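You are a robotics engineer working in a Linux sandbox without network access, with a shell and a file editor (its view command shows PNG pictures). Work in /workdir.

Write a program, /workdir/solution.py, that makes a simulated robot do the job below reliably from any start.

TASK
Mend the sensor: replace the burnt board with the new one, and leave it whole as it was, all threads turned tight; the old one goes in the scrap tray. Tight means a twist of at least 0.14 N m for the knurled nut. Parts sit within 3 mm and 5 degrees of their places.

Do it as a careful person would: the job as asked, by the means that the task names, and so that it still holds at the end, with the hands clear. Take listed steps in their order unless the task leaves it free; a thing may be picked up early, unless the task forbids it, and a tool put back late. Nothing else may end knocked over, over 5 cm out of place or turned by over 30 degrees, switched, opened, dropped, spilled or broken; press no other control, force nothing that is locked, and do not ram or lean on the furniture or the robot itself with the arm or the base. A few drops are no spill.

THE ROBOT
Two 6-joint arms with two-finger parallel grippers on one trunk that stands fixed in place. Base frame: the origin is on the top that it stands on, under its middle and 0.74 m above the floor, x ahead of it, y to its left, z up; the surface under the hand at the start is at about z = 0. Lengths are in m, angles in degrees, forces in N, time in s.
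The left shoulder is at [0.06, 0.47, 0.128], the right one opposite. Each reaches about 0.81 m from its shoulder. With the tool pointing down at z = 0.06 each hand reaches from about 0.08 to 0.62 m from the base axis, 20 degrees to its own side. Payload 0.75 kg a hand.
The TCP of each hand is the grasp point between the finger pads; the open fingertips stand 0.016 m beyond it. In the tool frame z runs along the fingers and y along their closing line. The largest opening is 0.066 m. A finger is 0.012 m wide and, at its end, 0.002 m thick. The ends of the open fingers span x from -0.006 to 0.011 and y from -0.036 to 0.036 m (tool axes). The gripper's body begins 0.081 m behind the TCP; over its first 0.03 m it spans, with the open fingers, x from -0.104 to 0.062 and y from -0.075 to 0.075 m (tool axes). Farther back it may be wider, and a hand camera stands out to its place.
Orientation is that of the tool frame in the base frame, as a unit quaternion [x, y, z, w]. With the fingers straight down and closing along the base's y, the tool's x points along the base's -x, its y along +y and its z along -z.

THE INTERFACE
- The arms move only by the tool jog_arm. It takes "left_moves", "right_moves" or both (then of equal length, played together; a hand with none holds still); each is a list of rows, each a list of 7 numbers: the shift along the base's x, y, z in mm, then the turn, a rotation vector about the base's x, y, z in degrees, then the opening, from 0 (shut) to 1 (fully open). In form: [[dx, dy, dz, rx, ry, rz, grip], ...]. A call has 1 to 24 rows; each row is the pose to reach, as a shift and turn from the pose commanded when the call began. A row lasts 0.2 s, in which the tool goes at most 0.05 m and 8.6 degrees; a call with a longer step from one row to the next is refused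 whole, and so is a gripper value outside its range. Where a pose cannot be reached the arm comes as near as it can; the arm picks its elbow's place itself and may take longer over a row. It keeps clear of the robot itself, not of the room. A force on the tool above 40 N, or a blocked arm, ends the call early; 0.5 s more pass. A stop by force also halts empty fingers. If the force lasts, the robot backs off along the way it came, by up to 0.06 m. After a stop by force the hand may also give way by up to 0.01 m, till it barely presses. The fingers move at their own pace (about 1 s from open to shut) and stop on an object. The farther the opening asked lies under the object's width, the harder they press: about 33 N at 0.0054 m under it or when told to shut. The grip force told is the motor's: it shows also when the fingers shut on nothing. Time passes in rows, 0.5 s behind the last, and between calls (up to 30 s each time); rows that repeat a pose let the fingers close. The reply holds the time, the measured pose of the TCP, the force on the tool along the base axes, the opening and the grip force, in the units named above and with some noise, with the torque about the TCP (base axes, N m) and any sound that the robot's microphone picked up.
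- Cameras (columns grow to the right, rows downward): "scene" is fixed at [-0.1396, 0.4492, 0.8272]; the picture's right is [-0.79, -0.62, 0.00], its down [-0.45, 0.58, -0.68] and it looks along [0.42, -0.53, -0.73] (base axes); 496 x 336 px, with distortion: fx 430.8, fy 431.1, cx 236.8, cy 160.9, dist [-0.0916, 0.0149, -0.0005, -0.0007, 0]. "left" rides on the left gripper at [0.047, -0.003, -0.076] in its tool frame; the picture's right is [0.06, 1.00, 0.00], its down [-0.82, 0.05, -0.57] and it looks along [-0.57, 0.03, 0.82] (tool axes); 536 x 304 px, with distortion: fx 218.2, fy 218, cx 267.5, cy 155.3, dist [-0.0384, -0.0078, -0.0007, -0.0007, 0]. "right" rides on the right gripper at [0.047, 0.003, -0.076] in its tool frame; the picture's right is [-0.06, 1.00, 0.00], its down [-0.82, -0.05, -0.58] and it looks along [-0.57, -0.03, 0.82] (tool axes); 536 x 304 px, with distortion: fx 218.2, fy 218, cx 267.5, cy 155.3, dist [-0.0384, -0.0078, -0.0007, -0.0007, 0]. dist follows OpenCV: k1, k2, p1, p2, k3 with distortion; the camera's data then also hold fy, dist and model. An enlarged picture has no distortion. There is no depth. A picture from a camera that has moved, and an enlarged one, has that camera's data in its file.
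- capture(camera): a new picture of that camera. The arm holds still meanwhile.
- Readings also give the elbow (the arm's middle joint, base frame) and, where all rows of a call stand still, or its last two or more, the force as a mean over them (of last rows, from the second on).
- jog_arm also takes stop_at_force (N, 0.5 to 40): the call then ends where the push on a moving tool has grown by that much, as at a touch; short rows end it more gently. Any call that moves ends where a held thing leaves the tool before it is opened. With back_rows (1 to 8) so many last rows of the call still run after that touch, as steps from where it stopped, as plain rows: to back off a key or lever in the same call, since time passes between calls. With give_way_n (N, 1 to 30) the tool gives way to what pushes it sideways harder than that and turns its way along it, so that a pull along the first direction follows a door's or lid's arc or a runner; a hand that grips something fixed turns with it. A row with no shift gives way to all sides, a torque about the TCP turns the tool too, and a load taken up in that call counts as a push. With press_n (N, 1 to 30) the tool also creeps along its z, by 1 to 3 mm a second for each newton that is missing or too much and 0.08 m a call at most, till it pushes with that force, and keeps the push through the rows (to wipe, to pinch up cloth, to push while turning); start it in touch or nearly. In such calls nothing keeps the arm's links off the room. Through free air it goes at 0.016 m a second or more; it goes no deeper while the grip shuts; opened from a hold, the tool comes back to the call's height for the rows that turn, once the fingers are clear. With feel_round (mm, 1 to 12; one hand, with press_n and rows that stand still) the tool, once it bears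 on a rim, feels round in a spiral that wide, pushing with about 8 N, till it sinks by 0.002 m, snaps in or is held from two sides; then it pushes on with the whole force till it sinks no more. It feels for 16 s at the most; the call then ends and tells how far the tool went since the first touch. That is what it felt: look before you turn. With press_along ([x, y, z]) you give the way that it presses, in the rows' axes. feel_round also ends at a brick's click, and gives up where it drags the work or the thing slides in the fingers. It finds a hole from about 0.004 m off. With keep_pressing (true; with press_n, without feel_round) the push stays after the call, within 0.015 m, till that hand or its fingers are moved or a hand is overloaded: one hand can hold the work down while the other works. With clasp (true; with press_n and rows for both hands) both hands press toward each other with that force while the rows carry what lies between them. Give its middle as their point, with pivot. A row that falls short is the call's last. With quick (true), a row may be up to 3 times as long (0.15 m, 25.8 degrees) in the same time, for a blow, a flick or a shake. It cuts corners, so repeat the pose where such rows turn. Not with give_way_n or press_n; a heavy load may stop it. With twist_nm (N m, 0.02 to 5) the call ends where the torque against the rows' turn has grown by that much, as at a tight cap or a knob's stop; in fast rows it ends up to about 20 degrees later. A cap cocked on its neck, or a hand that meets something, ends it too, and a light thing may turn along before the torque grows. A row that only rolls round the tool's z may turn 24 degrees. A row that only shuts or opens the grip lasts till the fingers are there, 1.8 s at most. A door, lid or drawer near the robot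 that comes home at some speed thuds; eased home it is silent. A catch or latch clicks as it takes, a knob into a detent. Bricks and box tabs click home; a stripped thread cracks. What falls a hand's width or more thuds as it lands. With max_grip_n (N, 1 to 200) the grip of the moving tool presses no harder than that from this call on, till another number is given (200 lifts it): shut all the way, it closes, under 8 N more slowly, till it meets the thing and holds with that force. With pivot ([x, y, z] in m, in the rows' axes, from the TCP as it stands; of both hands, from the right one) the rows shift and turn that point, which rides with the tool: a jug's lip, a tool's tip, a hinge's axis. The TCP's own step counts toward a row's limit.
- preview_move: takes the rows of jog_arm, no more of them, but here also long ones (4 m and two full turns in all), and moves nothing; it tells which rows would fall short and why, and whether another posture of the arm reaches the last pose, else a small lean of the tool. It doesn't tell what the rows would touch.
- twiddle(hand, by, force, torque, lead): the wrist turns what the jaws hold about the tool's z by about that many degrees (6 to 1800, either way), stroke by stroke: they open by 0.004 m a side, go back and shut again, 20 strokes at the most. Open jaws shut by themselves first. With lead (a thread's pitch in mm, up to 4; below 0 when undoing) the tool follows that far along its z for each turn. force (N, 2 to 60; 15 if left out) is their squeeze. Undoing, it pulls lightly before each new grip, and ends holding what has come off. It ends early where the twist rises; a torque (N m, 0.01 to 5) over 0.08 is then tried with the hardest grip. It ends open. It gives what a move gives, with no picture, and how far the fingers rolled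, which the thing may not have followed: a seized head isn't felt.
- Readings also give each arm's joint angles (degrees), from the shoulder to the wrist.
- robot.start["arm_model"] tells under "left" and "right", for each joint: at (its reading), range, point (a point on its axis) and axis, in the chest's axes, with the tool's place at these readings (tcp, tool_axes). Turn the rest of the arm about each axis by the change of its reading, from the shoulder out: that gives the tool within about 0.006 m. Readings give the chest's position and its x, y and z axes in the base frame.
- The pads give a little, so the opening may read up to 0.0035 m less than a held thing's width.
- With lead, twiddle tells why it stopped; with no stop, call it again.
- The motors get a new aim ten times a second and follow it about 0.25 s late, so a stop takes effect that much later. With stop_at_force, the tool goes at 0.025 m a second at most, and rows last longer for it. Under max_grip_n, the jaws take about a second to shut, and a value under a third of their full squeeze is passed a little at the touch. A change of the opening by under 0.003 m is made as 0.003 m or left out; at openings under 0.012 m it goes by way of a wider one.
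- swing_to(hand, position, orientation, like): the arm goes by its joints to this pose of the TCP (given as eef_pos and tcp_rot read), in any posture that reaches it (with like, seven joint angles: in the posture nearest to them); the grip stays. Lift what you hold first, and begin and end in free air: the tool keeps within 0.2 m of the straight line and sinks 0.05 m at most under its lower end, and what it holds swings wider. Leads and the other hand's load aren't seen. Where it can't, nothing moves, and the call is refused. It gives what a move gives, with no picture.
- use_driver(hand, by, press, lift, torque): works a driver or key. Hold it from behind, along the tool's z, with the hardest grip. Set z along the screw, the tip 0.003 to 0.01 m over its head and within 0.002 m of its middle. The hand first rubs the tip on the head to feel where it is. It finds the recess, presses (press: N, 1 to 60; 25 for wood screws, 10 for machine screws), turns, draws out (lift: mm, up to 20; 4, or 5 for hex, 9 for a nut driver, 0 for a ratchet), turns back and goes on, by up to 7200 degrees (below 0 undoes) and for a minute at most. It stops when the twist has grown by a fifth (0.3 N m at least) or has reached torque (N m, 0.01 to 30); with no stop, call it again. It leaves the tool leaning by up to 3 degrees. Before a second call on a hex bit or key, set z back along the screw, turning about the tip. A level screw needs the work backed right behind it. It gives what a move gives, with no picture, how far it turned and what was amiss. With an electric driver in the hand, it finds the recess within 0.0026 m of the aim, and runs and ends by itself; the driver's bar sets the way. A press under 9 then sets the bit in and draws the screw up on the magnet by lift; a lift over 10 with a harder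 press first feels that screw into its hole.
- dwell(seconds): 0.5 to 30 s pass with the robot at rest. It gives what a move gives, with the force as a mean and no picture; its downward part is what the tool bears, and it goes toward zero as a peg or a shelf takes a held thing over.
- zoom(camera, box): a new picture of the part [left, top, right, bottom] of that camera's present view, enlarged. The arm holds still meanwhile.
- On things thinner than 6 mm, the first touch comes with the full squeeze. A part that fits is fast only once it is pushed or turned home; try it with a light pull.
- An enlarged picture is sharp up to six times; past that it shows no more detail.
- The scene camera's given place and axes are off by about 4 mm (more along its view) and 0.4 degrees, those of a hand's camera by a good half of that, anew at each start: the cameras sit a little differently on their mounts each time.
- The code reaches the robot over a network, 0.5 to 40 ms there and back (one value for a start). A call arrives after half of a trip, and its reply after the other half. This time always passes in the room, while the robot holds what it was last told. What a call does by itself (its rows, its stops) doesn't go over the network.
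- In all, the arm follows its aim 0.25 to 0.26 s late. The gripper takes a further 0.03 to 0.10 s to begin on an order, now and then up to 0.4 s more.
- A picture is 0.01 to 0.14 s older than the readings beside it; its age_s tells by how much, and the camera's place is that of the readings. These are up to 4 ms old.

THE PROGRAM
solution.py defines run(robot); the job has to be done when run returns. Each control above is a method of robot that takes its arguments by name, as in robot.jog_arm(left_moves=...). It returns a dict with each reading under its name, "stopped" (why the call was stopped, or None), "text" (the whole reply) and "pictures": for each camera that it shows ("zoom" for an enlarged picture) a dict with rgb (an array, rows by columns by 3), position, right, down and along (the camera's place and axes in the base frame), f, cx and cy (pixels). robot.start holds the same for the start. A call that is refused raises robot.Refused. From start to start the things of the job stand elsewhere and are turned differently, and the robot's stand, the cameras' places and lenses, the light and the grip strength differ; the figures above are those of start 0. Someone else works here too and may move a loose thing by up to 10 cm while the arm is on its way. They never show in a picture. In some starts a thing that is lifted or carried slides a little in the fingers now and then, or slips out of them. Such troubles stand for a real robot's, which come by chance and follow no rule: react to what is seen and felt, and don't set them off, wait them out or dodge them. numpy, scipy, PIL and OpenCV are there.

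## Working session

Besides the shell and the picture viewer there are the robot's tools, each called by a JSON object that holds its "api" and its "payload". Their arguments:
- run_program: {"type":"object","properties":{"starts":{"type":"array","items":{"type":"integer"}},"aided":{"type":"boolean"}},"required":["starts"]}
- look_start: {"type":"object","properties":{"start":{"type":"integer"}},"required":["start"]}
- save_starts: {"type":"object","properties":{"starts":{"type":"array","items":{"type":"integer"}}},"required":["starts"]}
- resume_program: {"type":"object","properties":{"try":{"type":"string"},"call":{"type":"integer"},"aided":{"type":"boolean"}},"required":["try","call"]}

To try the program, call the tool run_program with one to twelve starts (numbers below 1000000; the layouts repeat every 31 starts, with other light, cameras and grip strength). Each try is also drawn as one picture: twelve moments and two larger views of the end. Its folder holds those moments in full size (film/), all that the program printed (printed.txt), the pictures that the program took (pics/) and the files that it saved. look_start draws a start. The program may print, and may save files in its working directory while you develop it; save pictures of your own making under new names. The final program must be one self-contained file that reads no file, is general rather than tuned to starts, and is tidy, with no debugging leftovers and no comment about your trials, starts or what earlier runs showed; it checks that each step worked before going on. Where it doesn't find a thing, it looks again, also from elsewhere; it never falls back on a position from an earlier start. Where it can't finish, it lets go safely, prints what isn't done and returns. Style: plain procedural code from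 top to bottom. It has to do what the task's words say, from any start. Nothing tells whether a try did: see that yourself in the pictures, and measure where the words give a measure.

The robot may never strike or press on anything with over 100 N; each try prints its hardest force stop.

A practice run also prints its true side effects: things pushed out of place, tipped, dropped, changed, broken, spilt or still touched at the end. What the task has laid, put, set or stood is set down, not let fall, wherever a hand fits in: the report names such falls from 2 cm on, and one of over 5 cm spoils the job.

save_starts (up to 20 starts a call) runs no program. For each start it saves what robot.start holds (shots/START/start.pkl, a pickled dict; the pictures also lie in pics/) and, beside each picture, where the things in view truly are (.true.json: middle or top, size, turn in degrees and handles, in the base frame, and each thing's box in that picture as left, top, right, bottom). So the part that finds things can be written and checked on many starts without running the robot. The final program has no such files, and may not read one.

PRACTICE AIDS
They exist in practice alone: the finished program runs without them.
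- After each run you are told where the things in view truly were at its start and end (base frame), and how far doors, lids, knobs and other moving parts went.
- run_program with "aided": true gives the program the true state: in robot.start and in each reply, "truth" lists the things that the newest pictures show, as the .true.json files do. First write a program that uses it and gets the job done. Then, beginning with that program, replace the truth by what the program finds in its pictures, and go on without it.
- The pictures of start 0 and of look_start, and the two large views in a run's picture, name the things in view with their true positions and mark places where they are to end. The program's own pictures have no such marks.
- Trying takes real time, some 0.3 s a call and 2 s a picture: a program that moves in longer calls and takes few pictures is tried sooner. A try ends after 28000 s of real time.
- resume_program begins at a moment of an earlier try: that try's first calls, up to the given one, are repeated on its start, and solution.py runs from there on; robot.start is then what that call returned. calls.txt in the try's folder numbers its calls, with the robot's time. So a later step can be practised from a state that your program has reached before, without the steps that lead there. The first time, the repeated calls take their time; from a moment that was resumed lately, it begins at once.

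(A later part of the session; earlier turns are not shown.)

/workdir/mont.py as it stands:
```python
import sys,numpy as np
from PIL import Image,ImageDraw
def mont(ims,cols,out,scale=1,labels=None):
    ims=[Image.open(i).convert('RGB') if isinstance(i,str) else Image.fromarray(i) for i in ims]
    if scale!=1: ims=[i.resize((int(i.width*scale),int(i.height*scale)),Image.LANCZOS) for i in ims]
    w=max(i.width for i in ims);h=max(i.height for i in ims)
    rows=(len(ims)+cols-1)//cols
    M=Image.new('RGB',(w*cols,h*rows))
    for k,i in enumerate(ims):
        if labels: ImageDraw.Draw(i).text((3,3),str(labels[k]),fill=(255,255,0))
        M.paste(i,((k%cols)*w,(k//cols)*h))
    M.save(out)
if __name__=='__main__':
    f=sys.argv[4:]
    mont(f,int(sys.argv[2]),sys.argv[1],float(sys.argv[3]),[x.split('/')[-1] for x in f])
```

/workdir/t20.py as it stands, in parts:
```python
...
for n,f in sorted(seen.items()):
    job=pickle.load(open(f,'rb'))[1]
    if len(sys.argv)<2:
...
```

```bash
cd /workdir && cat src/60_job.py src/90_run.py
```

```text
# ---------------------------------------------------------------- handling

GRIP = 30.0  # N
GRIPS = [(22, 3, 0), (9, 3, 0), (11, 24, 60), (11, -20, -60)]  # spare opening; place along a plate; turn about a nut
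NUT_OPENING = 32.0
NUT_LEVEL = 74.5  # the fingertips' height when they turn a nut: on its side, but above the gel
STROKE = 165.0  # the wrist rolls between minus and plus this
TIGHT = 0.28  # N m as read, which leaves the required 0.14 a margin for the wrist's friction


def come_down(arm, goal, opening):
    """Lowers the open fingers round a thing."""
    travel(arm, goal @ flat(0, 0, -22), opening)
    settle(arm, goal @ flat(0, 0, -18), 1.5, 4, 1.5, 4)
    blocked = go(arm, goal, 7, free=False) or gap(goal, tool(arm))[2] > 4.5 and arm["force"][2] > 9
    if not blocked:
        settle(arm, goal, 1.0, 1.0, 1.2, 5)
    if blocked or gap(goal, tool(arm))[2] > 3.5:
        raise Trouble("the fingers met something on their way down")
    relax(arm)


def shut_on(arm, name):
    set_fingers(arm, 0, max_grip_n=GRIP)
    if not -4 < arm["width"] - 2 * KINDS[name]["half"][1] < 2:
        raise Trouble("the fingers did not get the %s" % name)


def hold(job, arm, name, P):
    """Notes that the thing at P is now in the fingers, which centre it."""
    grasp = inv(tool(arm)) @ P
    grasp[1, 3] = 0
    arm["held"] = dict(name=name, width=arm["width"], grasp=grasp, cover=KINDS[name]["shape"])
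    job["on"].pop(name, None)
    job.update(fallen=None, misses=0)


def grips_on(job, arm, name, P, anywhere=False):
    """The tool's pose and opening for each of the GRIPS that leaves the fingers room."""
    thing, grips = KINDS[name], []
    for spare, along, turn in GRIPS:
        if name in NUTS:
            goal = hand_at(P @ flat(0, 0, 0, yaw_of(radial(arm, P)) - yaw_of(P) + turn), 3, 0, thing["depth"])
        else:
            goal = hand_at(facing(arm, P), along, 0, thing["depth"])
        opening = min(OPENING, 2 * thing["half"][1] + spare)
        fingers = [(x, side * (opening / 2 + 2 + 0.45 * up), TIP - up) for x in (-5, 12) for side in (1, -1) for up in (0, 8, 15)]
        if anywhere or not clashes(job, apply(goal, fingers), [name]):
            grips.append((goal, opening))
    return grips


def draw_clear(job, arm, name, P):
    """With both fingertips on a plate that lies too close to something, slides it to where it can be gripped."""
    for shift in ((0, 25), (0, -25), (35, 0), (-35, 0), (30, 25), (30, -25), (-30, 25), (-30, -25)):
        there = P @ flat(*shift)
        if fits_in(job, name, there) and grips_on(job, arm, name, there):
            goal = hand_at(facing(arm, P @ flat(0, 0, 0, 90)), 3, 0, KINDS[name]["top"])
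            come_down(arm, raised(goal, 2), 55)
            go(arm, raised(goal, -3), 2, free=False)
            go(arm, raised(there @ inv(P) @ goal, -3), 3, free=False)
            go(arm, raised(tool(arm), 30), 10, free=False)
            job["places"][name] = there
            return
    raise Trouble("there is no room for the fingers beside the %s" % name)


def pick(job, arm, name, P):
    """Takes the thing up from P; after a miss, with another grip. Tells whether it is held."""
    grips, level = grips_on(job, arm, name, P, name in job["on"]), lies_flat(job, name, P)
    job["misses"] += 1
    if not grips and level and name not in NUTS and job["misses"] % 3:
        draw_clear(job, arm, name, P)
        return False
    grips = grips or grips_on(job, arm, name, P, True)[1:]
    goal, opening = grips[(job["misses"] - 1) % len(grips)]
    come_down(arm, goal, opening)
    shut_on(arm, name)
    hold(job, arm, name, P @ flat(0, 0, 0, yaw_of(goal) - yaw_of(P)))
    go(arm, raised(tool(arm), 15 if level else max(15, STUD_TOP + 6 - P[2, 3])), 6, free=False)
    return True


def measure_grasp(arm):
    """Sees how the thing sits in the fingers. Tells whether that could be made out."""
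    held = arm["held"]
    thing, guess = KINDS[held["name"]], tool(arm) @ held["grasp"]
    picture = dict(take(arm, corners(guess, thing, 6)), of_held=True)
    for spread in ((1.5, 0.7, 1.5, 1.5, 2.5, 1.5), (5, 1, 4, 2, 10, 2)):
        found = fit(picture, guess, thing, spread)
        if found["score"] > (0.35 if held["name"] in NUTS else 0.6):
            held["grasp"] = inv(tool(arm)) @ found["pose"]
            return True
    return False


def load_to(arm, P):
    """The tool's pose that brings the held thing to P."""
    return P @ inv(arm["held"]["grasp"])


def let_go(job, arm):
    held, arm["held"] = arm["held"], None
    job["places"][held["name"]] = levelled(tool(arm) @ held["grasp"])
    relax(arm)
    set_fingers(arm, min(OPENING, arm["width"] + 10))
    go(arm, raised(tool(arm), 30), 10)


def set_down(job, arm, P):
    """Lowers the held thing till it stands at P, and lets go."""
    travel(arm, load_to(arm, raised(P, 40)))
    measure_grasp(arm)
    go(arm, load_to(arm, raised(P, 12)), 12)
    stopped = go(arm, load_to(arm, raised(P, -1.5)), 4, free=False)
    if stopped or gap(load_to(arm, P), tool(arm))[2] > 5:
        job["bare"] &= norm(GRID[..., :2] - P[:2, 3], axis=-1) > 40
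        raise Trouble("the %s met something where it was to be set down" % arm["held"]["name"])
    let_go(job, arm)


def put_on_studs(job, arm):
    """Threads the held part onto both studs, or the held nut onto its stud, and sets it down there."""
    name = arm["held"]["name"]
    glance(job, arm, "sensor")
    seat = seat_of(job, name)
    seat = levelled(pose(seat[:3, 3] - job["places"]["sensor"][:3, 3]) @ facing(arm, job["places"]["sensor"]))
    clear = STUD_TOP - KINDS[name]["seat"]
    for dx, dy in ((0, 0), (0, 0), (1.2, 0), (-1.2, 0), (0, 1.2), (0, -1.2)):
        aim = seat @ flat(dx, dy)
        travel(arm, load_to(arm, raised(aim, clear + 14)))
        if not measure_grasp(arm):
            raise Trouble("it can't be seen how the %s sits in the fingers" % name)
        entry = load_to(arm, raised(aim, clear))
        go(arm, swung_up(arm, entry, 5), 5)
        settle(arm, swung_up(arm, entry, 4), 0.6, 1.5, 1.2, 8)
        swing_down(arm, entry[2, 3] - 7)
        measure_grasp(arm)
        now = tool(arm) @ arm["held"]["grasp"]
        if gap(aim, now)[2] < clear - 3 and tilt_of(now) < 6:
            go(arm, load_to(arm, raised(aim, -5)), 5, free=False)
            if gap(load_to(arm, aim), tool(arm))[2] < 4.5:
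                job["doubt"] = name
                return let_go(job, arm)
        go(arm, raised(tool(arm), gap(tool(arm), entry)[2] + 10), 5, free=False)
    raise Trouble("the %s does not go onto the studs" % name)


# ---------------------------------------------------------------- the nuts

def at_nut(job, arm, name, angle):
    """The tool's pose for turning the nut, with the wrist at this roll."""
    level = NUT_LEVEL + np.clip(job["on"][name] - NUT_SEAT, 0, NUT_LOOSE - NUT_SEAT) / 2
    return with_wrist(arm, hand_at(job["places"]["sensor"], KINDS[name]["x"], 0, level), angle)


def grip_nut(job, arm, name, angle):
    """Rolls the wrist to this angle, clear of the gel, then centres on the nut as it is seen and grips it."""
    goal = at_nut(job, arm, name, angle)
    afar = norm(gap(tool(arm), goal)[:3]) > 9
    if not afar:
        set_fingers(arm, NUT_OPENING)
    travel(arm, with_wrist(arm, raised(goal, 22 if afar else 12), wrist(arm)), NUT_OPENING)
    roll(arm, angle - wrist(arm), NUT_OPENING)
    if afar:
        watch_nut(job, arm, name)
        come_down(arm, at_nut(job, arm, name, angle), NUT_OPENING)
    else:
        go(arm, goal, 6)
    for allowed in (1.1, 1.1, 1.6, 2.5):
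        watch_nut(job, arm, name)
        goal = at_nut(job, arm, name, angle)
        settle(arm, goal, 0.8, 1.3, 1.3, 8)
        shut_on(arm, name)
        if norm(gap(tool(arm), goal)[:2]) < allowed:
            return
        relax(arm)
        set_fingers(arm, NUT_OPENING)
    raise Trouble("the fingers do not come to the middle of the %s" % name)


def pull_off(job, arm, name):
    """Pulls lightly on the gripped nut. If it rises and the sensor stays, takes it off; else gives way again."""
    before, seat, height = tool(arm), seat_of(job, name), job["on"][name]
    hold(job, arm, name, before @ DOWN @ flat(0, 0, seat[2, 3] - height + NUT_LOOSE - before[2, 3]))
    for aim in (9, 12):
        if gap(before, tool(arm))[2] < 6:
            go(arm, raised(before, aim), 4, free=False)
    found = view_stud(job, arm, name, 4)[1]
    risen = gap(seat, found["pose"] @ flat(KINDS[name]["x"], 0, height))[2]
    if found["score"] > 0.5 and risen < min(3.5, gap(before, tool(arm))[2] - 3):
        go(arm, raised(before, 22), 5, free=False)
        return True
    arm["held"], job["on"][name] = None, height
    go(arm, before, 4, free=False)
    relax(arm)
    return False


def unscrew(job, arm, name):
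    """Turns the nut back, stroke by stroke, till it comes off its stud."""
    for _ in range(14):
        grip_nut(job, arm, name, -STROKE)
        bear_down(arm, 1)
        if roll(arm, 2 * STROKE, 0):
            raise Trouble("the hand was stopped in turning the %s" % name)
        relax(arm)
        job["on"][name] += STROKE / 180
        if job["on"][name] > NUT_LOOSE and pull_off(job, arm, name):
            return
    raise Trouble("the %s does not come off" % name)


def twist(arm):
    return abs(arm["reply"][arm["side"] + "_torque"][2])


def seated(job, arm, name):
    """Tells whether the nut is down on the bezel, by two views from opposite sides, whose errors cancel."""
    heights = []
    for turn in (0, -180 * np.copysign(1, wrist(arm))):
        roll(arm, turn, NUT_OPENING)
        if watch_nut(job, arm, name):
            heights.append(job["on"][name])
    return len(heights) > 0 and np.mean(heights) < NUT_SEAT + 2


def tighten(job, name):
    """Turns the nut down till the wrist reads the twist TIGHT, and sees that it then sits on the bezel."""
    arm = arm_for(job, "sensor")
    if job["seen by"].get("sensor") != arm["side"]:
        locate(job, arm, "sensor")
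    tight = False
    for _ in range(14):
        grip_nut(job, arm, name, STROKE)
        left = job["on"][name] - NUT_SEAT
        bear_down(arm, 5)
        if name in job["tightened"] or roll(arm, -2 * STROKE, 0, 23 if left > 2 else 12, twist_nm=0.1):
            bear_down(arm, 5)
            for _ in range(12):
                tight = tight or wrist(arm) > -STROKE - 2 and not roll(arm, -4, 0) and twist(arm) >= TIGHT
        job["tightened"].discard(name)
        relax(arm)
        job["on"][name] = max(job["on"][name] - STROKE / 180, NUT_SEAT)
        if tight:
            break
    set_fingers(arm, NUT_OPENING)
    go(arm, raised(tool(arm), 14), 7)
    if not (tight and seated(job, arm, name)):
        raise Trouble("the %s is not down and tight" % name)
    job["tightened"].add(name)
    return True


# ---------------------------------------------------------------- the job

def lies_in(job, name, goal):
    P = job["places"][name]
    return lies_flat(job, name, P) and goal == ("scrap tray" if in_tray(job, P) else "table")


def advance(job, name, goal):
    """Carries the thing one stage toward the goal: table, sensor or scrap tray. True once it is seen to be there."""
    if job["doubt"]:
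        locate(job, arm_for(job, "sensor"), "sensor")
    source = "sensor" if name in job["on"] else name
    if job["fallen"] != name:
        if source == goal:
            return True
        if source == name and lies_in(job, name, goal):
            locate(job, arm_for(job, name), name, close=False)
            return lies_in(job, name, goal)
    arm = arm_for(job, source, goal)
    direct = goal != "table" and reaches(arm, job["places"][goal])
    if direct and job["seen by"].get(goal) != arm["side"]:
        locate(job, arm, goal)
    P = locate(job, arm, source)
    if not direct:
        chart(job, overview(job, arm))
        spot = free_spot(job, [arm] + [other for other in job["arms"] if other is not arm and goal != "table"], name)
    if source == "sensor" and name in NUTS:
        unscrew(job, arm, name)
    elif not pick(job, arm, name, seat_of(job, name) if source == "sensor" else P):
        return False
    if not direct:
        set_down(job, arm, spot)
    elif goal == "sensor":
        put_on_studs(job, arm)
    else:
        glance(job, arm, goal)
        set_down(job, arm, raised(facing(arm, job["places"][goal]), TRAY_FLOOR))
    return False


def free_hand(job):
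    """Sets down whatever the working hand holds, opens it and lifts it clear."""
    arm = job["arm"]
    relax(arm)
    if arm["held"]:
        name = arm["held"]["name"]
        go(arm, within_reach(arm, raised(tool(arm), max(5, CLEAR + TIP - tool(arm)[2, 3]))), 6, free=False)
        set_down(job, arm, free_spot(job, [arm], name))
    elif tool(arm)[2, 3] < CLEAR + TIP:
        set_fingers(arm, min(OPENING, arm["width"] + 10))
        go(arm, within_reach(arm, raised(tool(arm), CLEAR + TIP - tool(arm)[2, 3])), 10)


def persist(job, name, step, *details):
    """Repeats a step on a thing till it tells that it is done; after a mishap it starts from what is seen."""
    mishaps = 0
    while mishaps < 7:
        try:
            if mishaps:
                free_hand(job)
            for _ in range(5):
                if step(job, name, *details):
                    return
            raise Trouble("the %s does not get there" % name)
        except (Trouble, job["robot"].Refused) as trouble:
            print("Trying again:", trouble)
            mishaps += 1
            arm = job["arm"]
            job["seen by"].clear()
            job["fallen"] = name if isinstance(trouble, Slip) else None
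            if name in PARTS:
                if isinstance(trouble, Slip) or name not in job["places"]:
                    job["places"][name] = levelled(tool(arm) @ DOWN, 0)
                if reaches(arm, job["places"]["sensor"]):
                    job["on"].pop(name, None)
                    job["doubt"] = name
    raise Trouble("too many mishaps")


def get_bearings(job, _):
    """Finds sensor, new board and tray, and maps the bare table round the sensor."""
    wanted = ("sensor", "new board", "scrap tray")
    survey(job, wanted)
    for name in wanted:
        if name not in job["places"]:
            raise Trouble("the %s is not to be seen" % name)
    map_table(job, arm_for(job, "sensor"), *job["places"]["sensor"][:2, 3])
    return True


def fasten(job, name):
    """Brings the nut onto its stud, if it is not there, and turns it tight."""
    return advance(job, name, "sensor") and tighten(job, name)


def new_job(robot):
    arms = [new_arm(robot, side) for side in ("left", "right")]
    on = {name: KINDS[name]["seat"] for name in ["burnt board"] + COVER} | dict.fromkeys(NUTS, NUT_SEAT)
    return {"robot": robot, "arms": arms, "arm": arms[0], "on": on, "doubt": None, "places": {}, "seen by": {},
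            "bare": np.zeros(GRID.shape[:2], bool), "misses": 0, "fallen": None, "tightened": set()}


STEPS = ([("find the things", "things", get_bearings)]
         + [("take the %s off" % name, name, advance, "table") for name in NUTS + COVER[::-1]]
         + [("put the burnt board in the scrap tray", "burnt board", advance, "scrap tray")]
         + [("put the %s on" % name, name, advance, "sensor") for name in ["new board"] + COVER]
         + [("screw the %s on" % name, name, fasten) for name in NUTS]
         + [("check that the %s has stayed tight" % NUTS[0], NUTS[0], fasten)])


def run(robot):
    job = new_job(robot)
    done = 0
    try:
        for _, name, step, *details in STEPS:
            persist(job, name, step, *details)
            done += 1
        print("The sensor is mended, both nuts are tight and the burnt board is in the scrap tray.")
    except Trouble as trouble:
        print("Stopped (%s). Not done: %s." % (trouble, "; ".join(step[0] for step in STEPS[done:])))
    for _ in range(3):
        try:
            free_hand(job)
            for arm in job["arms"]:
                rest(arm)
            return
        except (Trouble, robot.Refused) as trouble:
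            print("In clearing the hands:", trouble)
```

```bash
cd /workdir && sed -i "s/    job=pickle.load(open(f,'rb'))\[1\]/    job=pickle.load(open(f,'rb'))[1];job['places'].pop('relay',None)/" t20.py && cat t18.py && time python3 t20.py; cat dev.py log.py
```

```text
from lib import *
import sys
def mapim(job,extra=None,S=4):
    im=np.where(job['bare'][...,None],np.uint8([220,220,200]),np.uint8([90,90,90])).transpose(1,0,2)[::-1,::-1]
    im=cv2.resize(np.ascontiguousarray(im),None,fx=S,fy=S,interpolation=cv2.INTER_NEAREST)
    def px(p): return np.c_[(480-p[:,1])/5*S+S/2,(495-p[:,0])/5*S+S/2].round().astype(np.int32)
    for n,P in job['places'].items():
        if n in job['on']: continue
        a,b=(62,42) if n=='sensor' else KINDS[n]['half']
        cv2.polylines(im,[px(apply(P,[(a,b,0),(a,-b,0),(-a,-b,0),(-a,b,0)]))],True,(255,0,0),1)
    for arm in job['arms']:
        t=np.linspace(0,2*np.pi,200);cv2.polylines(im,[px(arm['points'][0,:2]+REACH*np.c_[np.cos(t),np.sin(t)])],True,(0,0,255),1)
    return im
if __name__=='__main__':
    ims=[];lab=[]
    for run in sys.argv[1:]:
        f=max(glob.glob('runs/%s/job*_*.pkl'%run),key=lambda f:int(f.split('job')[1].split('_')[0]) if int(f.split('job')[1].split('_')[0])<=7 else -1)
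        job=pickle.load(open(f,'rb'))[1];ims.append(mapim(job));lab.append(f)
    mont(ims,2,'m.png',1,lab)
0 left (120 140) (300 70) (220 210) (120 230) (360 60) (250 340) burnt(260 -20)
1 left (190 170) (310 160) (110 120) (230 230) (130 250) (360 220) burnt(150 -30)
2 right (200 -220) (240 -180) (300 -110) (190 -280) (210 -50) (340 -170) new(130 50)
3 left (140 50) (160 110) (330 120) (90 140) (180 200) (260 240) burnt(120 -50)
5 left (190 60) (250 30) (120 120) (240 120) (170 230) (340 150) burnt(280 -10)
6 right (240 -100) (190 -140) (300 -20) (90 -190) (170 -230) (230 -300) there is no room on the table for the new board
7 left (330 150) (230 100) (250 190) (160 110) (140 240) (220 300) burnt(220 -30)
8 right (220 -60) (260 -10) (180 -140) (90 -130) (320 -40) (130 -250) there is no room on the table for the new board
9 left (90 220) (250 100) (300 150) (190 280) (390 90) (210 20) burnt(140 -40)
10 right (250 -70) (170 -160) (90 -190) (310 -40) (290 -390) (410 -290) there is no room on the table for the new board
11 right (240 -70) (260 -20) (100 -180) (180 -200) (330 -40) (280 -380) there is no room on the table for the new board
12 left (90 150) (230 160) (310 70) (160 240) (230 280) (90 230) burnt(240 -10)
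13 right (220 -130) (260 -170) (150 -120) (180 -250) (90 -240) (420 -400) new(180 40)
14 right (230 -70) (250 -20) (90 -190) (180 -210) (310 -50) (300 -360) there is no room on the table for the new board
15 left (240 130) (360 120) (170 130) (300 190) (90 120) (190 260) burnt(190 -10)
16 left (170 120) (210 160) (200 280) (300 150) (230 80) (380 200) burnt(140 20)
17 left (210 100) (240 210) (220 300) (290 130) (180 40) (370 130) burnt(130 -50)
20 left (250 90) (230 140) (170 110) (380 260) (200 230) (100 220) burnt(260 0)
22 right (100 -120) (200 -190) (120 -220) (200 -280) (290 -300) (370 -350) new(300 0)
23 left (260 90) (270 150) (180 110) (220 230) (90 130) (100 240) burnt(240 -20)
25 right (210 -140) (250 -90) (90 -220) (180 -230) (330 -70) (300 -400) new(260 20)
26 left (140 -20) (200 -20) (260 10) (130 70) (200 130) (100 200) there is no room on the table for the burnt board
29 left (120 60) (320 40) (290 170) (110 150) (180 200) (110 -30) there is no room on the table for the burnt board


import pickle,time
np.set_printoptions(precision=2,suppress=True,linewidth=220)
class Rec:
    def __init__(s,r):
        s.r=r;s.start=r.start;s.Refused=r.Refused;s.n=0;s.t=0;s.f=open('rec.pkl','wb');s.truth=r.start.get('truth');s.dump('start',{},r.start)
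    def dump(s,name,kw,rep):
        if isinstance(rep,dict):
            rep=dict(rep);rep['pictures']={k:dict(v,rgb=cv2.imencode('.png',v['rgb'])[1]) for k,v in rep.get('pictures',{}).items()}
        pickle.dump((name,kw,rep),s.f);s.f.flush()
    def __getattr__(s,name):
        def call(**kw):
            s.n+=1
            try: rep=getattr(s.r,name)(**kw)
            except s.Refused as e:
                s.dump(name,kw,str(e));raise
            s.dump(name,kw,rep)
            if rep.get('truth'): s.truth=rep['truth']
            s.t=rep.get('time_s',s.t)
            return rep
        return call
def show(arm,tag='',goal=None):
    T=tool(arm);r=arm['reply'];h=arm['side']
    print('[%d]'%arm['robot'].n,tag,'t%.0f'%r['time_s'],T[:3,3].round(1) if goal is None else gap(goal,T).round(1),'sl',slack(arm).round(1),'F',arm['force'].round(),'Tz',r[h+'_torque'][2],'w%.1f'%arm['width'],r[h+'_gripper_force'],r['stopped'] or '')
def extra(arm):
    print('   ',[l for l in arm['reply']['text'].split('\n') if not l.startswith(('left','right','chest','time_s'))])
def truth(robot,*names):
    print('    true',*[(t['name'].split()[-1],[round(1000*c) for c in t['centre']],t['yaw'],t['tilt']) for t in robot.truth if t['name'] in names])
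def keep(name,*things):
    pickle.dump([{k:v for k,v in t.items() if k!='robot'} if isinstance(t,dict) else t for t in things],open(name+'.pkl','wb'))
def restore(robot,path):
    things=pickle.load(open('/workdir/runs/'+path+'.pkl','rb'))
    for t in things:
        if isinstance(t,dict) and 'side' in t: t['robot']=robot
    return things

LOG=open('log.txt','w');JOB={}
def log(*a):
    r=JOB.get('robot');print('[%d %.0f]'%(r.n,r.t) if r else '',*a,file=LOG,flush=True)
def f1(v): return '('+' '.join('%.1f'%x for x in v)+')'
TN={'sensor':'sensor base','new board':'board','window':'acrylic window','bezel':'sensor bezel','near nut':'knurled nut','far nut':'knurled nut'}
def tru(name):
    return [(round(1000*t['centre'][0]),round(1000*t['centre'][1]),round(1000*t['foot_top_z'][0]),t['yaw'],t['tilt']) for t in (JOB['robot'].truth or []) if t['name']==TN.get(name,name)]
def wrapf(name,after=None,before=None):
    f=globals()[name]
    def g(*a,**k):
        if before: before(*a,**k)
        r=f(*a,**k)
        if after: after(r,*a,**k)
        return r
    globals()[name]=g
def st(arm): return 'F%s Tz%.2f w%.1f %s'%(f1(arm['force']),arm['reply'][arm['side']+'_torque'][2],arm['width'],(arm['reply']['stopped'] or '')[:90])
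QUIET=[0];PROBE=False
def rec_after(r,picture,guess,thing,spread):
    if not QUIET[0]: log('   rec %.2f n%d'%(r['score'],r['points']),f1(gap(np.eye(4),inv(guess)@r['pose'])),'tilt %.1f'%tilt_of(r['pose']))
wrapf('fit',rec_after)
wrapf('watch_nut',lambda r,job,arm,name:log(' watch',name,r,'%.1f'%job['on'].get(name,0),f1([*job['places']['sensor'][:3,3],yaw_of(job['places']['sensor'])]),tru('sensor'),[t[2] for t in tru(name)]))
wrapf('glance',lambda r,job,arm,name:log(' glanced',name))
wrapf('pull_off',lambda r,job,arm,name:log(' pulled',r))
def q_on(*a,**k): QUIET[0]=1
def q_off(r,*a,**k):
    QUIET[0]=0
    if r: log('   cand',[('%.2f'%s,f1(P[:2,3])) for s,P in r])
wrapf('candidates',q_off,q_on)
wrapf('locate',lambda r,job,arm,name,**k:log(' located',arm['side'],name,f1([*r[:3,3],yaw_of(r)]),tru(name),{n:round(z,1) for n,z in job['on'].items() if 'nut' in n} if name=='sensor' else '',len(job['on'])))
def go_after(r,arm,goal,step=35,opening=None,free=True,**k):
    e=gap(goal,tool(arm))
    if not free or r or norm(e[:3])>6: log('  go z%.0f'%(goal[2,3]-TIP),f1(e),st(arm))
wrapf('go',go_after)
wrapf('settle',lambda r,arm,goal,*a,**k:log('  settle',r,f1(gap(goal,tool(arm)))) if (len(a)<4 or a[3]>0) else None)
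wrapf('roll',lambda r,arm,angle,opening,*a,**k:log('  roll %d'%angle,'wr%.0f sl%.1f'%(wrist(arm),slack(arm)[5]),f1(tool(arm)[:3,3]),st(arm)) if opening==0 or r else None)
wrapf('shut_on',lambda r,arm,name:log('  shut',name,f1(tool(arm)[:3,3]),st(arm)))
wrapf('measure_grasp',lambda r,arm:log('  grasp',r,f1(gap(np.eye(4),DOWN@arm['held']['grasp'])),tru(arm['held']['name']),tru('sensor')))
wrapf('free_spot',lambda r,job,arms,name:log(' spot',name,f1([*r[:2,3],yaw_of(r)])))
wrapf('learn_arm',lambda r,job,arm,name:log(' learned',arm['side'],name,f1(arm['offset']),f1(job['places'][name][:3,3]),tru(name)))
wrapf('find_mount',lambda r,arm:log(' mount',r))
def save(job,name,step,*d):
    JOB.update(job);k=[s[1:] for s in STEPS[JOB.get('k',0):]].index((name,step,*d))+JOB.get('k',0);JOB['k']=k+1
    log('STEP',k,STEPS[k][0])
    if PROBE and STEPS[k][0]=='take the bezel off':
        for n in NUTS:
            job['doubt']=n;log('PROBE');locate(job,job['arm'],'sensor');job['on'].pop(n,None)
    arms=[{a:v for a,v in arm.items() if a!='robot'} for arm in job['arms']]
    pickle.dump((k,dict(job,robot=None,arms=arms,arm=[a is job['arm'] for a in job['arms']].index(True))),open('job%d_%d.pkl'%(k,job['robot'].n),'wb'))
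wrapf('persist',None,save)
_print=print
def print(*a,**k):
    if 'file' not in k: log('PRINT',*a)
    _print(*a,**k)
_run=run
def run(robot):
    robot=Rec(robot)
    if RESUME:
        k,job=pickle.load(open('/workdir/runs/'+RESUME,'rb'));job['robot']=robot
        for a in job['arms']: a['robot']=robot;a.setdefault('surveys',1)
        job['arm']=job['arms'][job['arm']];job.setdefault('misses',0);job.setdefault('fallen',None);globals()['new_job']=lambda r:job;del STEPS[:k]
    if ONLY: STEPS[:]=[STEPS[k] for k in ONLY]
    _run(robot);log('END')
wrapf('swing_down',lambda r,arm,d:log('  swing %.1f'%d,f1(tool(arm)[:3,3]),st(arm)),lambda arm,d:log('  from',f1(tool(arm)[:3,3])))
wrapf('confirm_askew',lambda r,job,arm,name,P:log(' askew',name,r and f1([*r[0][:3,3],*turn_of(inv(levelled(r[0]))@r[0])[:2]]),tru(name)))

wrapf('draw_clear',lambda r,job,arm,name,P:log(' drew',name,f1(P[:3,3]),f1(job['places'][name][:3,3])))
wrapf('come_down',None,lambda arm,goal,opening:log('  down',f1(goal[:3,3]),'open %.0f'%opening))
real	0m1.601s
user	0m1.682s
sys	0m0.060s
```

```bash
cd /workdir && grep -n -B12 -A6 "Trying again" runs/035_start2/log.txt | cut -c1-220 | head -60; echo ------; grep -n -B8 -A4 "Trying again" runs/035_start20/log.txt | cut -c1-220 | head -40; echo -----;  grep -n -B8 -A4 "Trying again" runs/035_start23/log.txt | cut -c1-220 | head -40
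```

```text
590-[857 1012]    rec 0.82 n439 (-0.9 0.1 0.8 -0.0 0.7 -0.5) tilt 0.7
591-[857 1012]    rec 0.78 n94 (-0.1 -0.1 -0.6 -0.0 -0.0 0.0) tilt 0.7
592-[857 1012]  watch near nut True 69.3 (131.8 -151.7 -0.2 48.6) [(144, -152, 0, -133.0, 0)] [67, 67]
593-[857 1012]   settle True (-0.6 -0.3 0.3 0.3 0.1 0.1)
594-[858 1013]   shut near nut (156.9 -123.9 91.6) F(1.8 1.5 -0.2) Tz0.01 w18.4 
595-[861 1016]   roll -4 wr163 sl2.1 (156.8 -123.9 91.5) F(1.2 3.5 11.1) Tz0.32 w18.4 
596-[866 1020]    rec 0.78 n438 (-2.8 0.1 -0.1 -0.2 1.9 0.2) tilt 1.9
597-[866 1020]    rec 0.83 n95 (0.0 -0.3 2.8 0.0 0.0 0.0) tilt 1.9
598-[866 1020]  watch near nut True 71.2 (131.5 -151.6 -1.6 48.8) [(144, -152, 0, -133.0, 0)] [67, 67]
599-[868 1023]    rec 0.71 n354 (-0.9 -0.8 1.0 -0.5 -0.8 -0.4) tilt 1.0
600-[868 1023]    rec 0.68 n95 (0.0 -0.2 -0.5 0.0 -0.0 -0.0) tilt 1.0
601-[868 1023]  watch near nut True 70.7 (130.1 -153.2 -0.1 48.3) [(144, -152, 0, -133.0, 0)] [67, 67]
602:[868 1023] PRINT Trying again: the near nut is not down and tight
603-[873 1027]    rec 0.76 n719 (1.4 -0.7 0.2 -0.4 0.1 0.4) tilt 0.4
604-[873 1027]    rec 0.75 n745 (1.4 -0.7 0.2 -0.4 0.0 0.4) tilt 0.4
605-[875 1028]    rec 0.77 n700 (-0.0 0.0 -0.3 -0.5 0.5 -0.0) tilt 0.7
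606-[875 1028]    rec 0.74 n732 (0.0 0.0 -0.2 -0.5 0.5 -0.0) tilt 0.7
607-[879 1031]    rec 0.74 n356 (-0.4 -1.0 -0.3 -0.5 0.7 -0.1) tilt 0.8
608-[879 1031]    rec 0.75 n95 (-0.0 -0.2 -4.9 -0.0 -0.0 0.0) tilt 0.8
------
306-[477 576]  located left sensor (346.6 94.7 0.6 104.0) [(345, 94, 0, -76.0, 0)] {} 1
307-[477 576] STEP 9 put the lamp frame on
308-[480 579]    rec 0.89 n406 (-0.1 -0.0 -0.6 -0.1 -0.0 0.1) tilt 0.1
309-[482 580]    rec 0.70 n402 (4.3 -4.3 -0.9 -0.2 -2.0 0.1) tilt 2.0
310-[482 580]  located left lamp frame (160.7 194.4 -1.5 124.9) [(156, 205, 0, -55.0, 0)]  1
311-[482 580]   down (159.0 196.9 19.5) open 66
312-[484 582]   settle True (0.1 -0.5 3.6 -0.3 0.1 -0.0)
313-[485 583]   go z4 (1.5 -1.7 10.5 -0.9 -0.7 1.0) F(-5.4 11.8 37.1) Tz0.33 w66.0 
314:[485 583] PRINT Trying again: the fingers met something on their way down
315-[489 590]   go z132 (0.6 1.3 -6.2 0.4 0.5 0.4) F(-4.7 6.3 -1.9) Tz0.01 w66.0 
316-[490 590]    rec 0.76 n671 (-0.3 0.0 0.5 0.0 0.0 0.0) tilt 0.0
317-[490 590]    rec 0.59 n755 (0.7 0.1 0.8 -0.0 0.8 -0.0) tilt 0.8
318-[492 592]    rec 0.78 n670 (0.4 -0.2 -0.1 -0.0 -0.1 0.0) tilt 0.1
-----
18-[31 48]    rec 0.82 n753 (0.7 0.1 -0.0 -0.1 0.2 0.1) tilt 0.2
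19-[33 50]    rec 0.82 n683 (-0.9 -0.1 -0.8 -0.2 -0.6 -0.1) tilt 0.7
20-[35 54]    rec 0.79 n687 (-0.6 1.1 -0.1 0.5 -0.0 0.1) tilt 0.5
21-[37 56]    rec 0.84 n697 (0.9 -1.6 2.0 -0.1 -0.4 -0.2) tilt 0.4
22-[38 58]   go z108 (-3.0 3.9 -3.9 0.8 0.4 0.5) F(7.6 -9.6 0.0) Tz-0.06 w65.9 
23-[39 58]    rec 0.82 n742 (-1.2 -0.0 0.5 -0.1 0.2 0.1) tilt 0.2
24-[39 58]  learned left sensor (0.2 -0.2 0.0 -0.5 -0.4 2.5) (360.6 52.0 0.0) [(359, 52, 0, -98.0, 0)]
25-[40 62]   go z255 (1.2 -3.1 0.1 -0.3 -0.2 1.6) F(-2.1 3.1 -0.8) Tz-0.04 w65.9 
26:[40 62] PRINT Trying again: the left arm was stopped on its way
27-[60 82]    cand [('0.72', '(361.0 53.2)'), ('0.47', '(359.5 35.8)'), ('0.37', '(371.5 124.3)'), ('0.35', '(362.6 66.4)')]
28-[60 82]    cand [('0.66', '(360.0 53.5)'), ('0.54', '(361.1 53.3)'), ('0.33', '(361.6 42.8)')]
29-[60 82]    cand [('0.60', '(359.8 52.0)'), ('0.48', '(358.6 48.4)')]
30-[60 82]    cand [('0.48', '(353.4 51.6)')]
```

View /workdir/m.png

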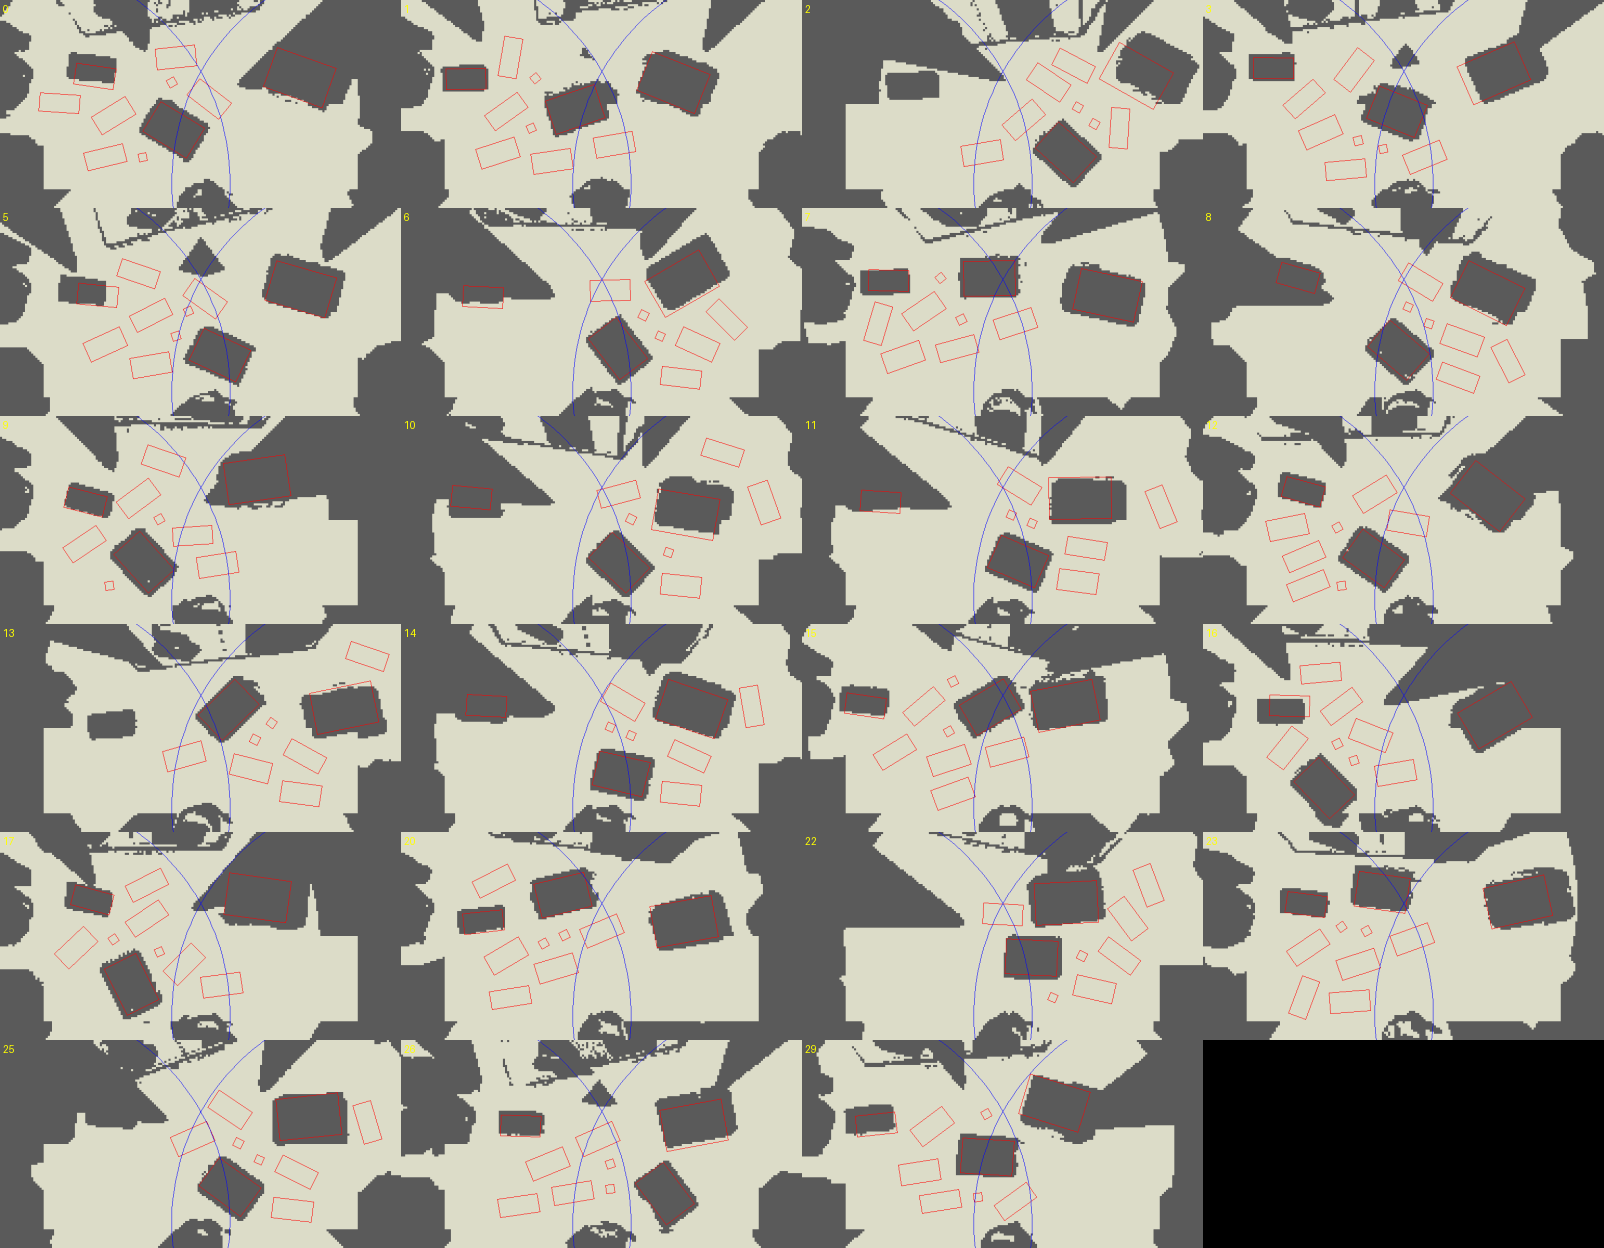

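```bash
cd /workdir && cat rr.py t2.py t11.py lib.py | head -90; python3 rr.py 035_start23 39 44 | cut -c1-400
```

```text
import pickle,sys,numpy as np,cv2
np.set_printoptions(precision=2,suppress=True,linewidth=220)
def load(run):
    f=open('/workdir/runs/%s/rec.pkl'%run,'rb');out=[]
    while True:
        try: out.append(pickle.load(f))
        except Exception: break
    return out
def pic(rep):
    p=dict(list(rep['pictures'].values())[0]);p['rgb']=cv2.imdecode(p['rgb'],1);return p
if __name__=='__main__':
    R=load(sys.argv[1]);a,b=int(sys.argv[2]),int(sys.argv[3])
    for k,(n,kw,rep) in list(enumerate(R))[a:b+1]:
        h='left' if 'left_moves' in kw or kw.get('hand')=='left' or n=='start' else 'right'
        if isinstance(rep,str) or h+'_eef_pos' not in rep: print(k,n,rep if isinstance(rep,str) else '');continue
        rows=np.array(kw.get(h+'_moves',[[0]]))
        print(k,h[0],len(rows),rows[-1],np.array(rep[h+'_eef_pos'])*1000,np.array(rep[h+'_joint angles'])[[0,1,3,4,5,6]],rep[h+'_wrist_force'],[l for l in rep['text'].split('\n') if not l.startswith(('left_','right_','chest','time_s'))])
import rr,sys
run=sys.argv[1];a,b=int(sys.argv[2]),int(sys.argv[3]);names=sys.argv[4:]
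for k,(n,kw,rep) in list(enumerate(rr.load(run)))[a:b+1]:
    if n in('zoom','capture') and rep.get('truth'):
        print(k,[(t['name'].split()[-1],[round(1000*c,1) for c in t['centre']],t['yaw'],t['tilt']) for t in rep['truth'] if any(m in t['name'] for m in names)])
from lib import *
import sys
run=sys.argv[1];R=rr.load(run)
ks=[int(a) for a in sys.argv[2:]]
mont([rr.pic(R[k][2])['rgb'] for k in ks],3,'m.png',0.9,ks)
import glob
exec(''.join(open(f).read() for f in sorted(glob.glob('/workdir/src/[1-8]*.py'))))
np.set_printoptions(precision=2,suppress=True,linewidth=220)
class Fake:
    def __init__(s,start): s.start=start
def ik(arm,C,q):
    q=q.copy()
    for _ in range(30):
        T,J=forward(arm,q);m=gap(T,C);st=np.linalg.solve(J.T@J+1e-4*np.eye(6),J.T@m);q+=st*min(1,15/abs(st).max())
    return q
import pickle,rr
from mont import mont
def pictures_of(run,state,first=None):
    arm=pickle.load(open('/workdir/runs/'+state+'.pkl','rb'))[0]
    out={}
    for k,(n,kw,rep) in enumerate(rr.load(run)):
        if isinstance(rep,str): continue
        if arm['side']+'_eef_pos' in rep: read(arm,rep)
        if n in('zoom','capture'):
            p=rr.pic(rep);p.update(pose=camera(arm),q=arm['q'],mount=arm['mount'],width=arm['width'],held=None,tool=tool(arm),truth=rep.get('truth'));out[k]=p
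    return arm,out
def overlay(pic,T,shape,scale=2,color=(255,0,255)):
    im=cv2.resize(pic['rgb'],None,fx=scale,fy=scale,interpolation=cv2.INTER_CUBIC)
    p,t=edges(pic,T,shape)
    for u,v in (project(pic,apply(T,p))+0.5)*scale-0.5: cv2.circle(im,(int(round(u)),int(round(v))),0,color,-1)
    return im
def topview(pic,T,z,a=55,b=32,s=10):
    X,Y=np.meshgrid(np.arange(-a,a,1/s),np.arange(-b,b,1/s))
    im=sample(pic['rgb'],project(pic,apply(T,np.stack([X,Y,0*X+z],-1))))
    for x in range(-50,51,10): 
        for y in range(-30,31,5): cv2.drawMarker(im,(int((x+a)*s),int((y+b)*s)),(255,0,255),cv2.MARKER_CROSS,5)
    return im
def job_of(run,k=1):
    f=sorted(glob.glob('/workdir/runs/%s/job%d_*.pkl'%(run,k)))[0]
    return pickle.load(open(f,'rb'))[1]
def pics_of(run,k=1,job=None):
    job=job or job_of(run,k);out={}
    for n,(name,kw,rep) in enumerate(rr.load(run)):
        if isinstance(rep,str): continue
        for arm in job['arms']:
            if arm['side']+'_eef_pos' in rep: read(arm,rep)
        if name in('zoom','capture'):
            arm=job['arms'][kw['camera']=='right']
            p=rr.pic(rep);p.update(pose=camera(arm),q=arm['q'],mount=arm['mount'],width=arm['width'],held=None,tool=tool(arm),truth=rep.get('truth'),table=arm['table'],side=arm['side']);out[n]=p
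    return job,out
def shrunk(p,k):
    q={a:b for a,b in p.items() if a not in('maps','colours')}
    q['rgb']=cv2.resize(p['rgb'],None,fx=k,fy=k,interpolation=cv2.INTER_AREA);q['f']=p['f']*k;q['cx']=(p['cx']+.5)*k-.5;q['cy']=(p['cy']+.5)*k-.5
    if 'fy' in q:q['fy']=p['fy']*k
    return q
39 zoom 
40 l 17 [-32.22 -31.86 143.93   0.45  -1.74 -92.5    1.  ] [330.9  49.8 269.6] [  57.    43.3   13.5    0.5  123.2 -133.3] [-2.1, 3.1, -0.8] ['left hand out of reach, approached as far as the arm can: row 17 (row 17: the arm is stretched; short by 0.004 m and 2.0 degrees)', "left joints allow a turn about the tool's z of: [40.0, -300.0]"]
41 l 1 [ 0.46 -0.43  3.36 -0.61 -0.51  0.    1.  ] [331.1  49.5 270.4] [  57.1   43.3   13.3    0.4  123.2 -133.3] [-1.1, 2.8, -1.4] ["left joints allow a turn about the tool's z of: [40.0, -300.0]"]
42 l 2 [-33.72  41.94   2.22  -0.1    0.05  -2.42   1.  ] [299.3  88.  269.5] [  57.8   20.9   53.2    0.4  106.  -134.8] [7.4, -10.7, 5.9] ["left joints allow a turn about the tool's z of: [40.0, -310.0]"]
43 l 2 [0. 0. 0. 0. 0. 0. 1.] [298.5  88.8 268.3] [  57.8   20.6   54.     0.4  105.6 -135.2] [5.1, -9.7, 4.2] ["left joints allow a turn about the tool's z of: [40.0, -310.0]"]
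44 capture 
```

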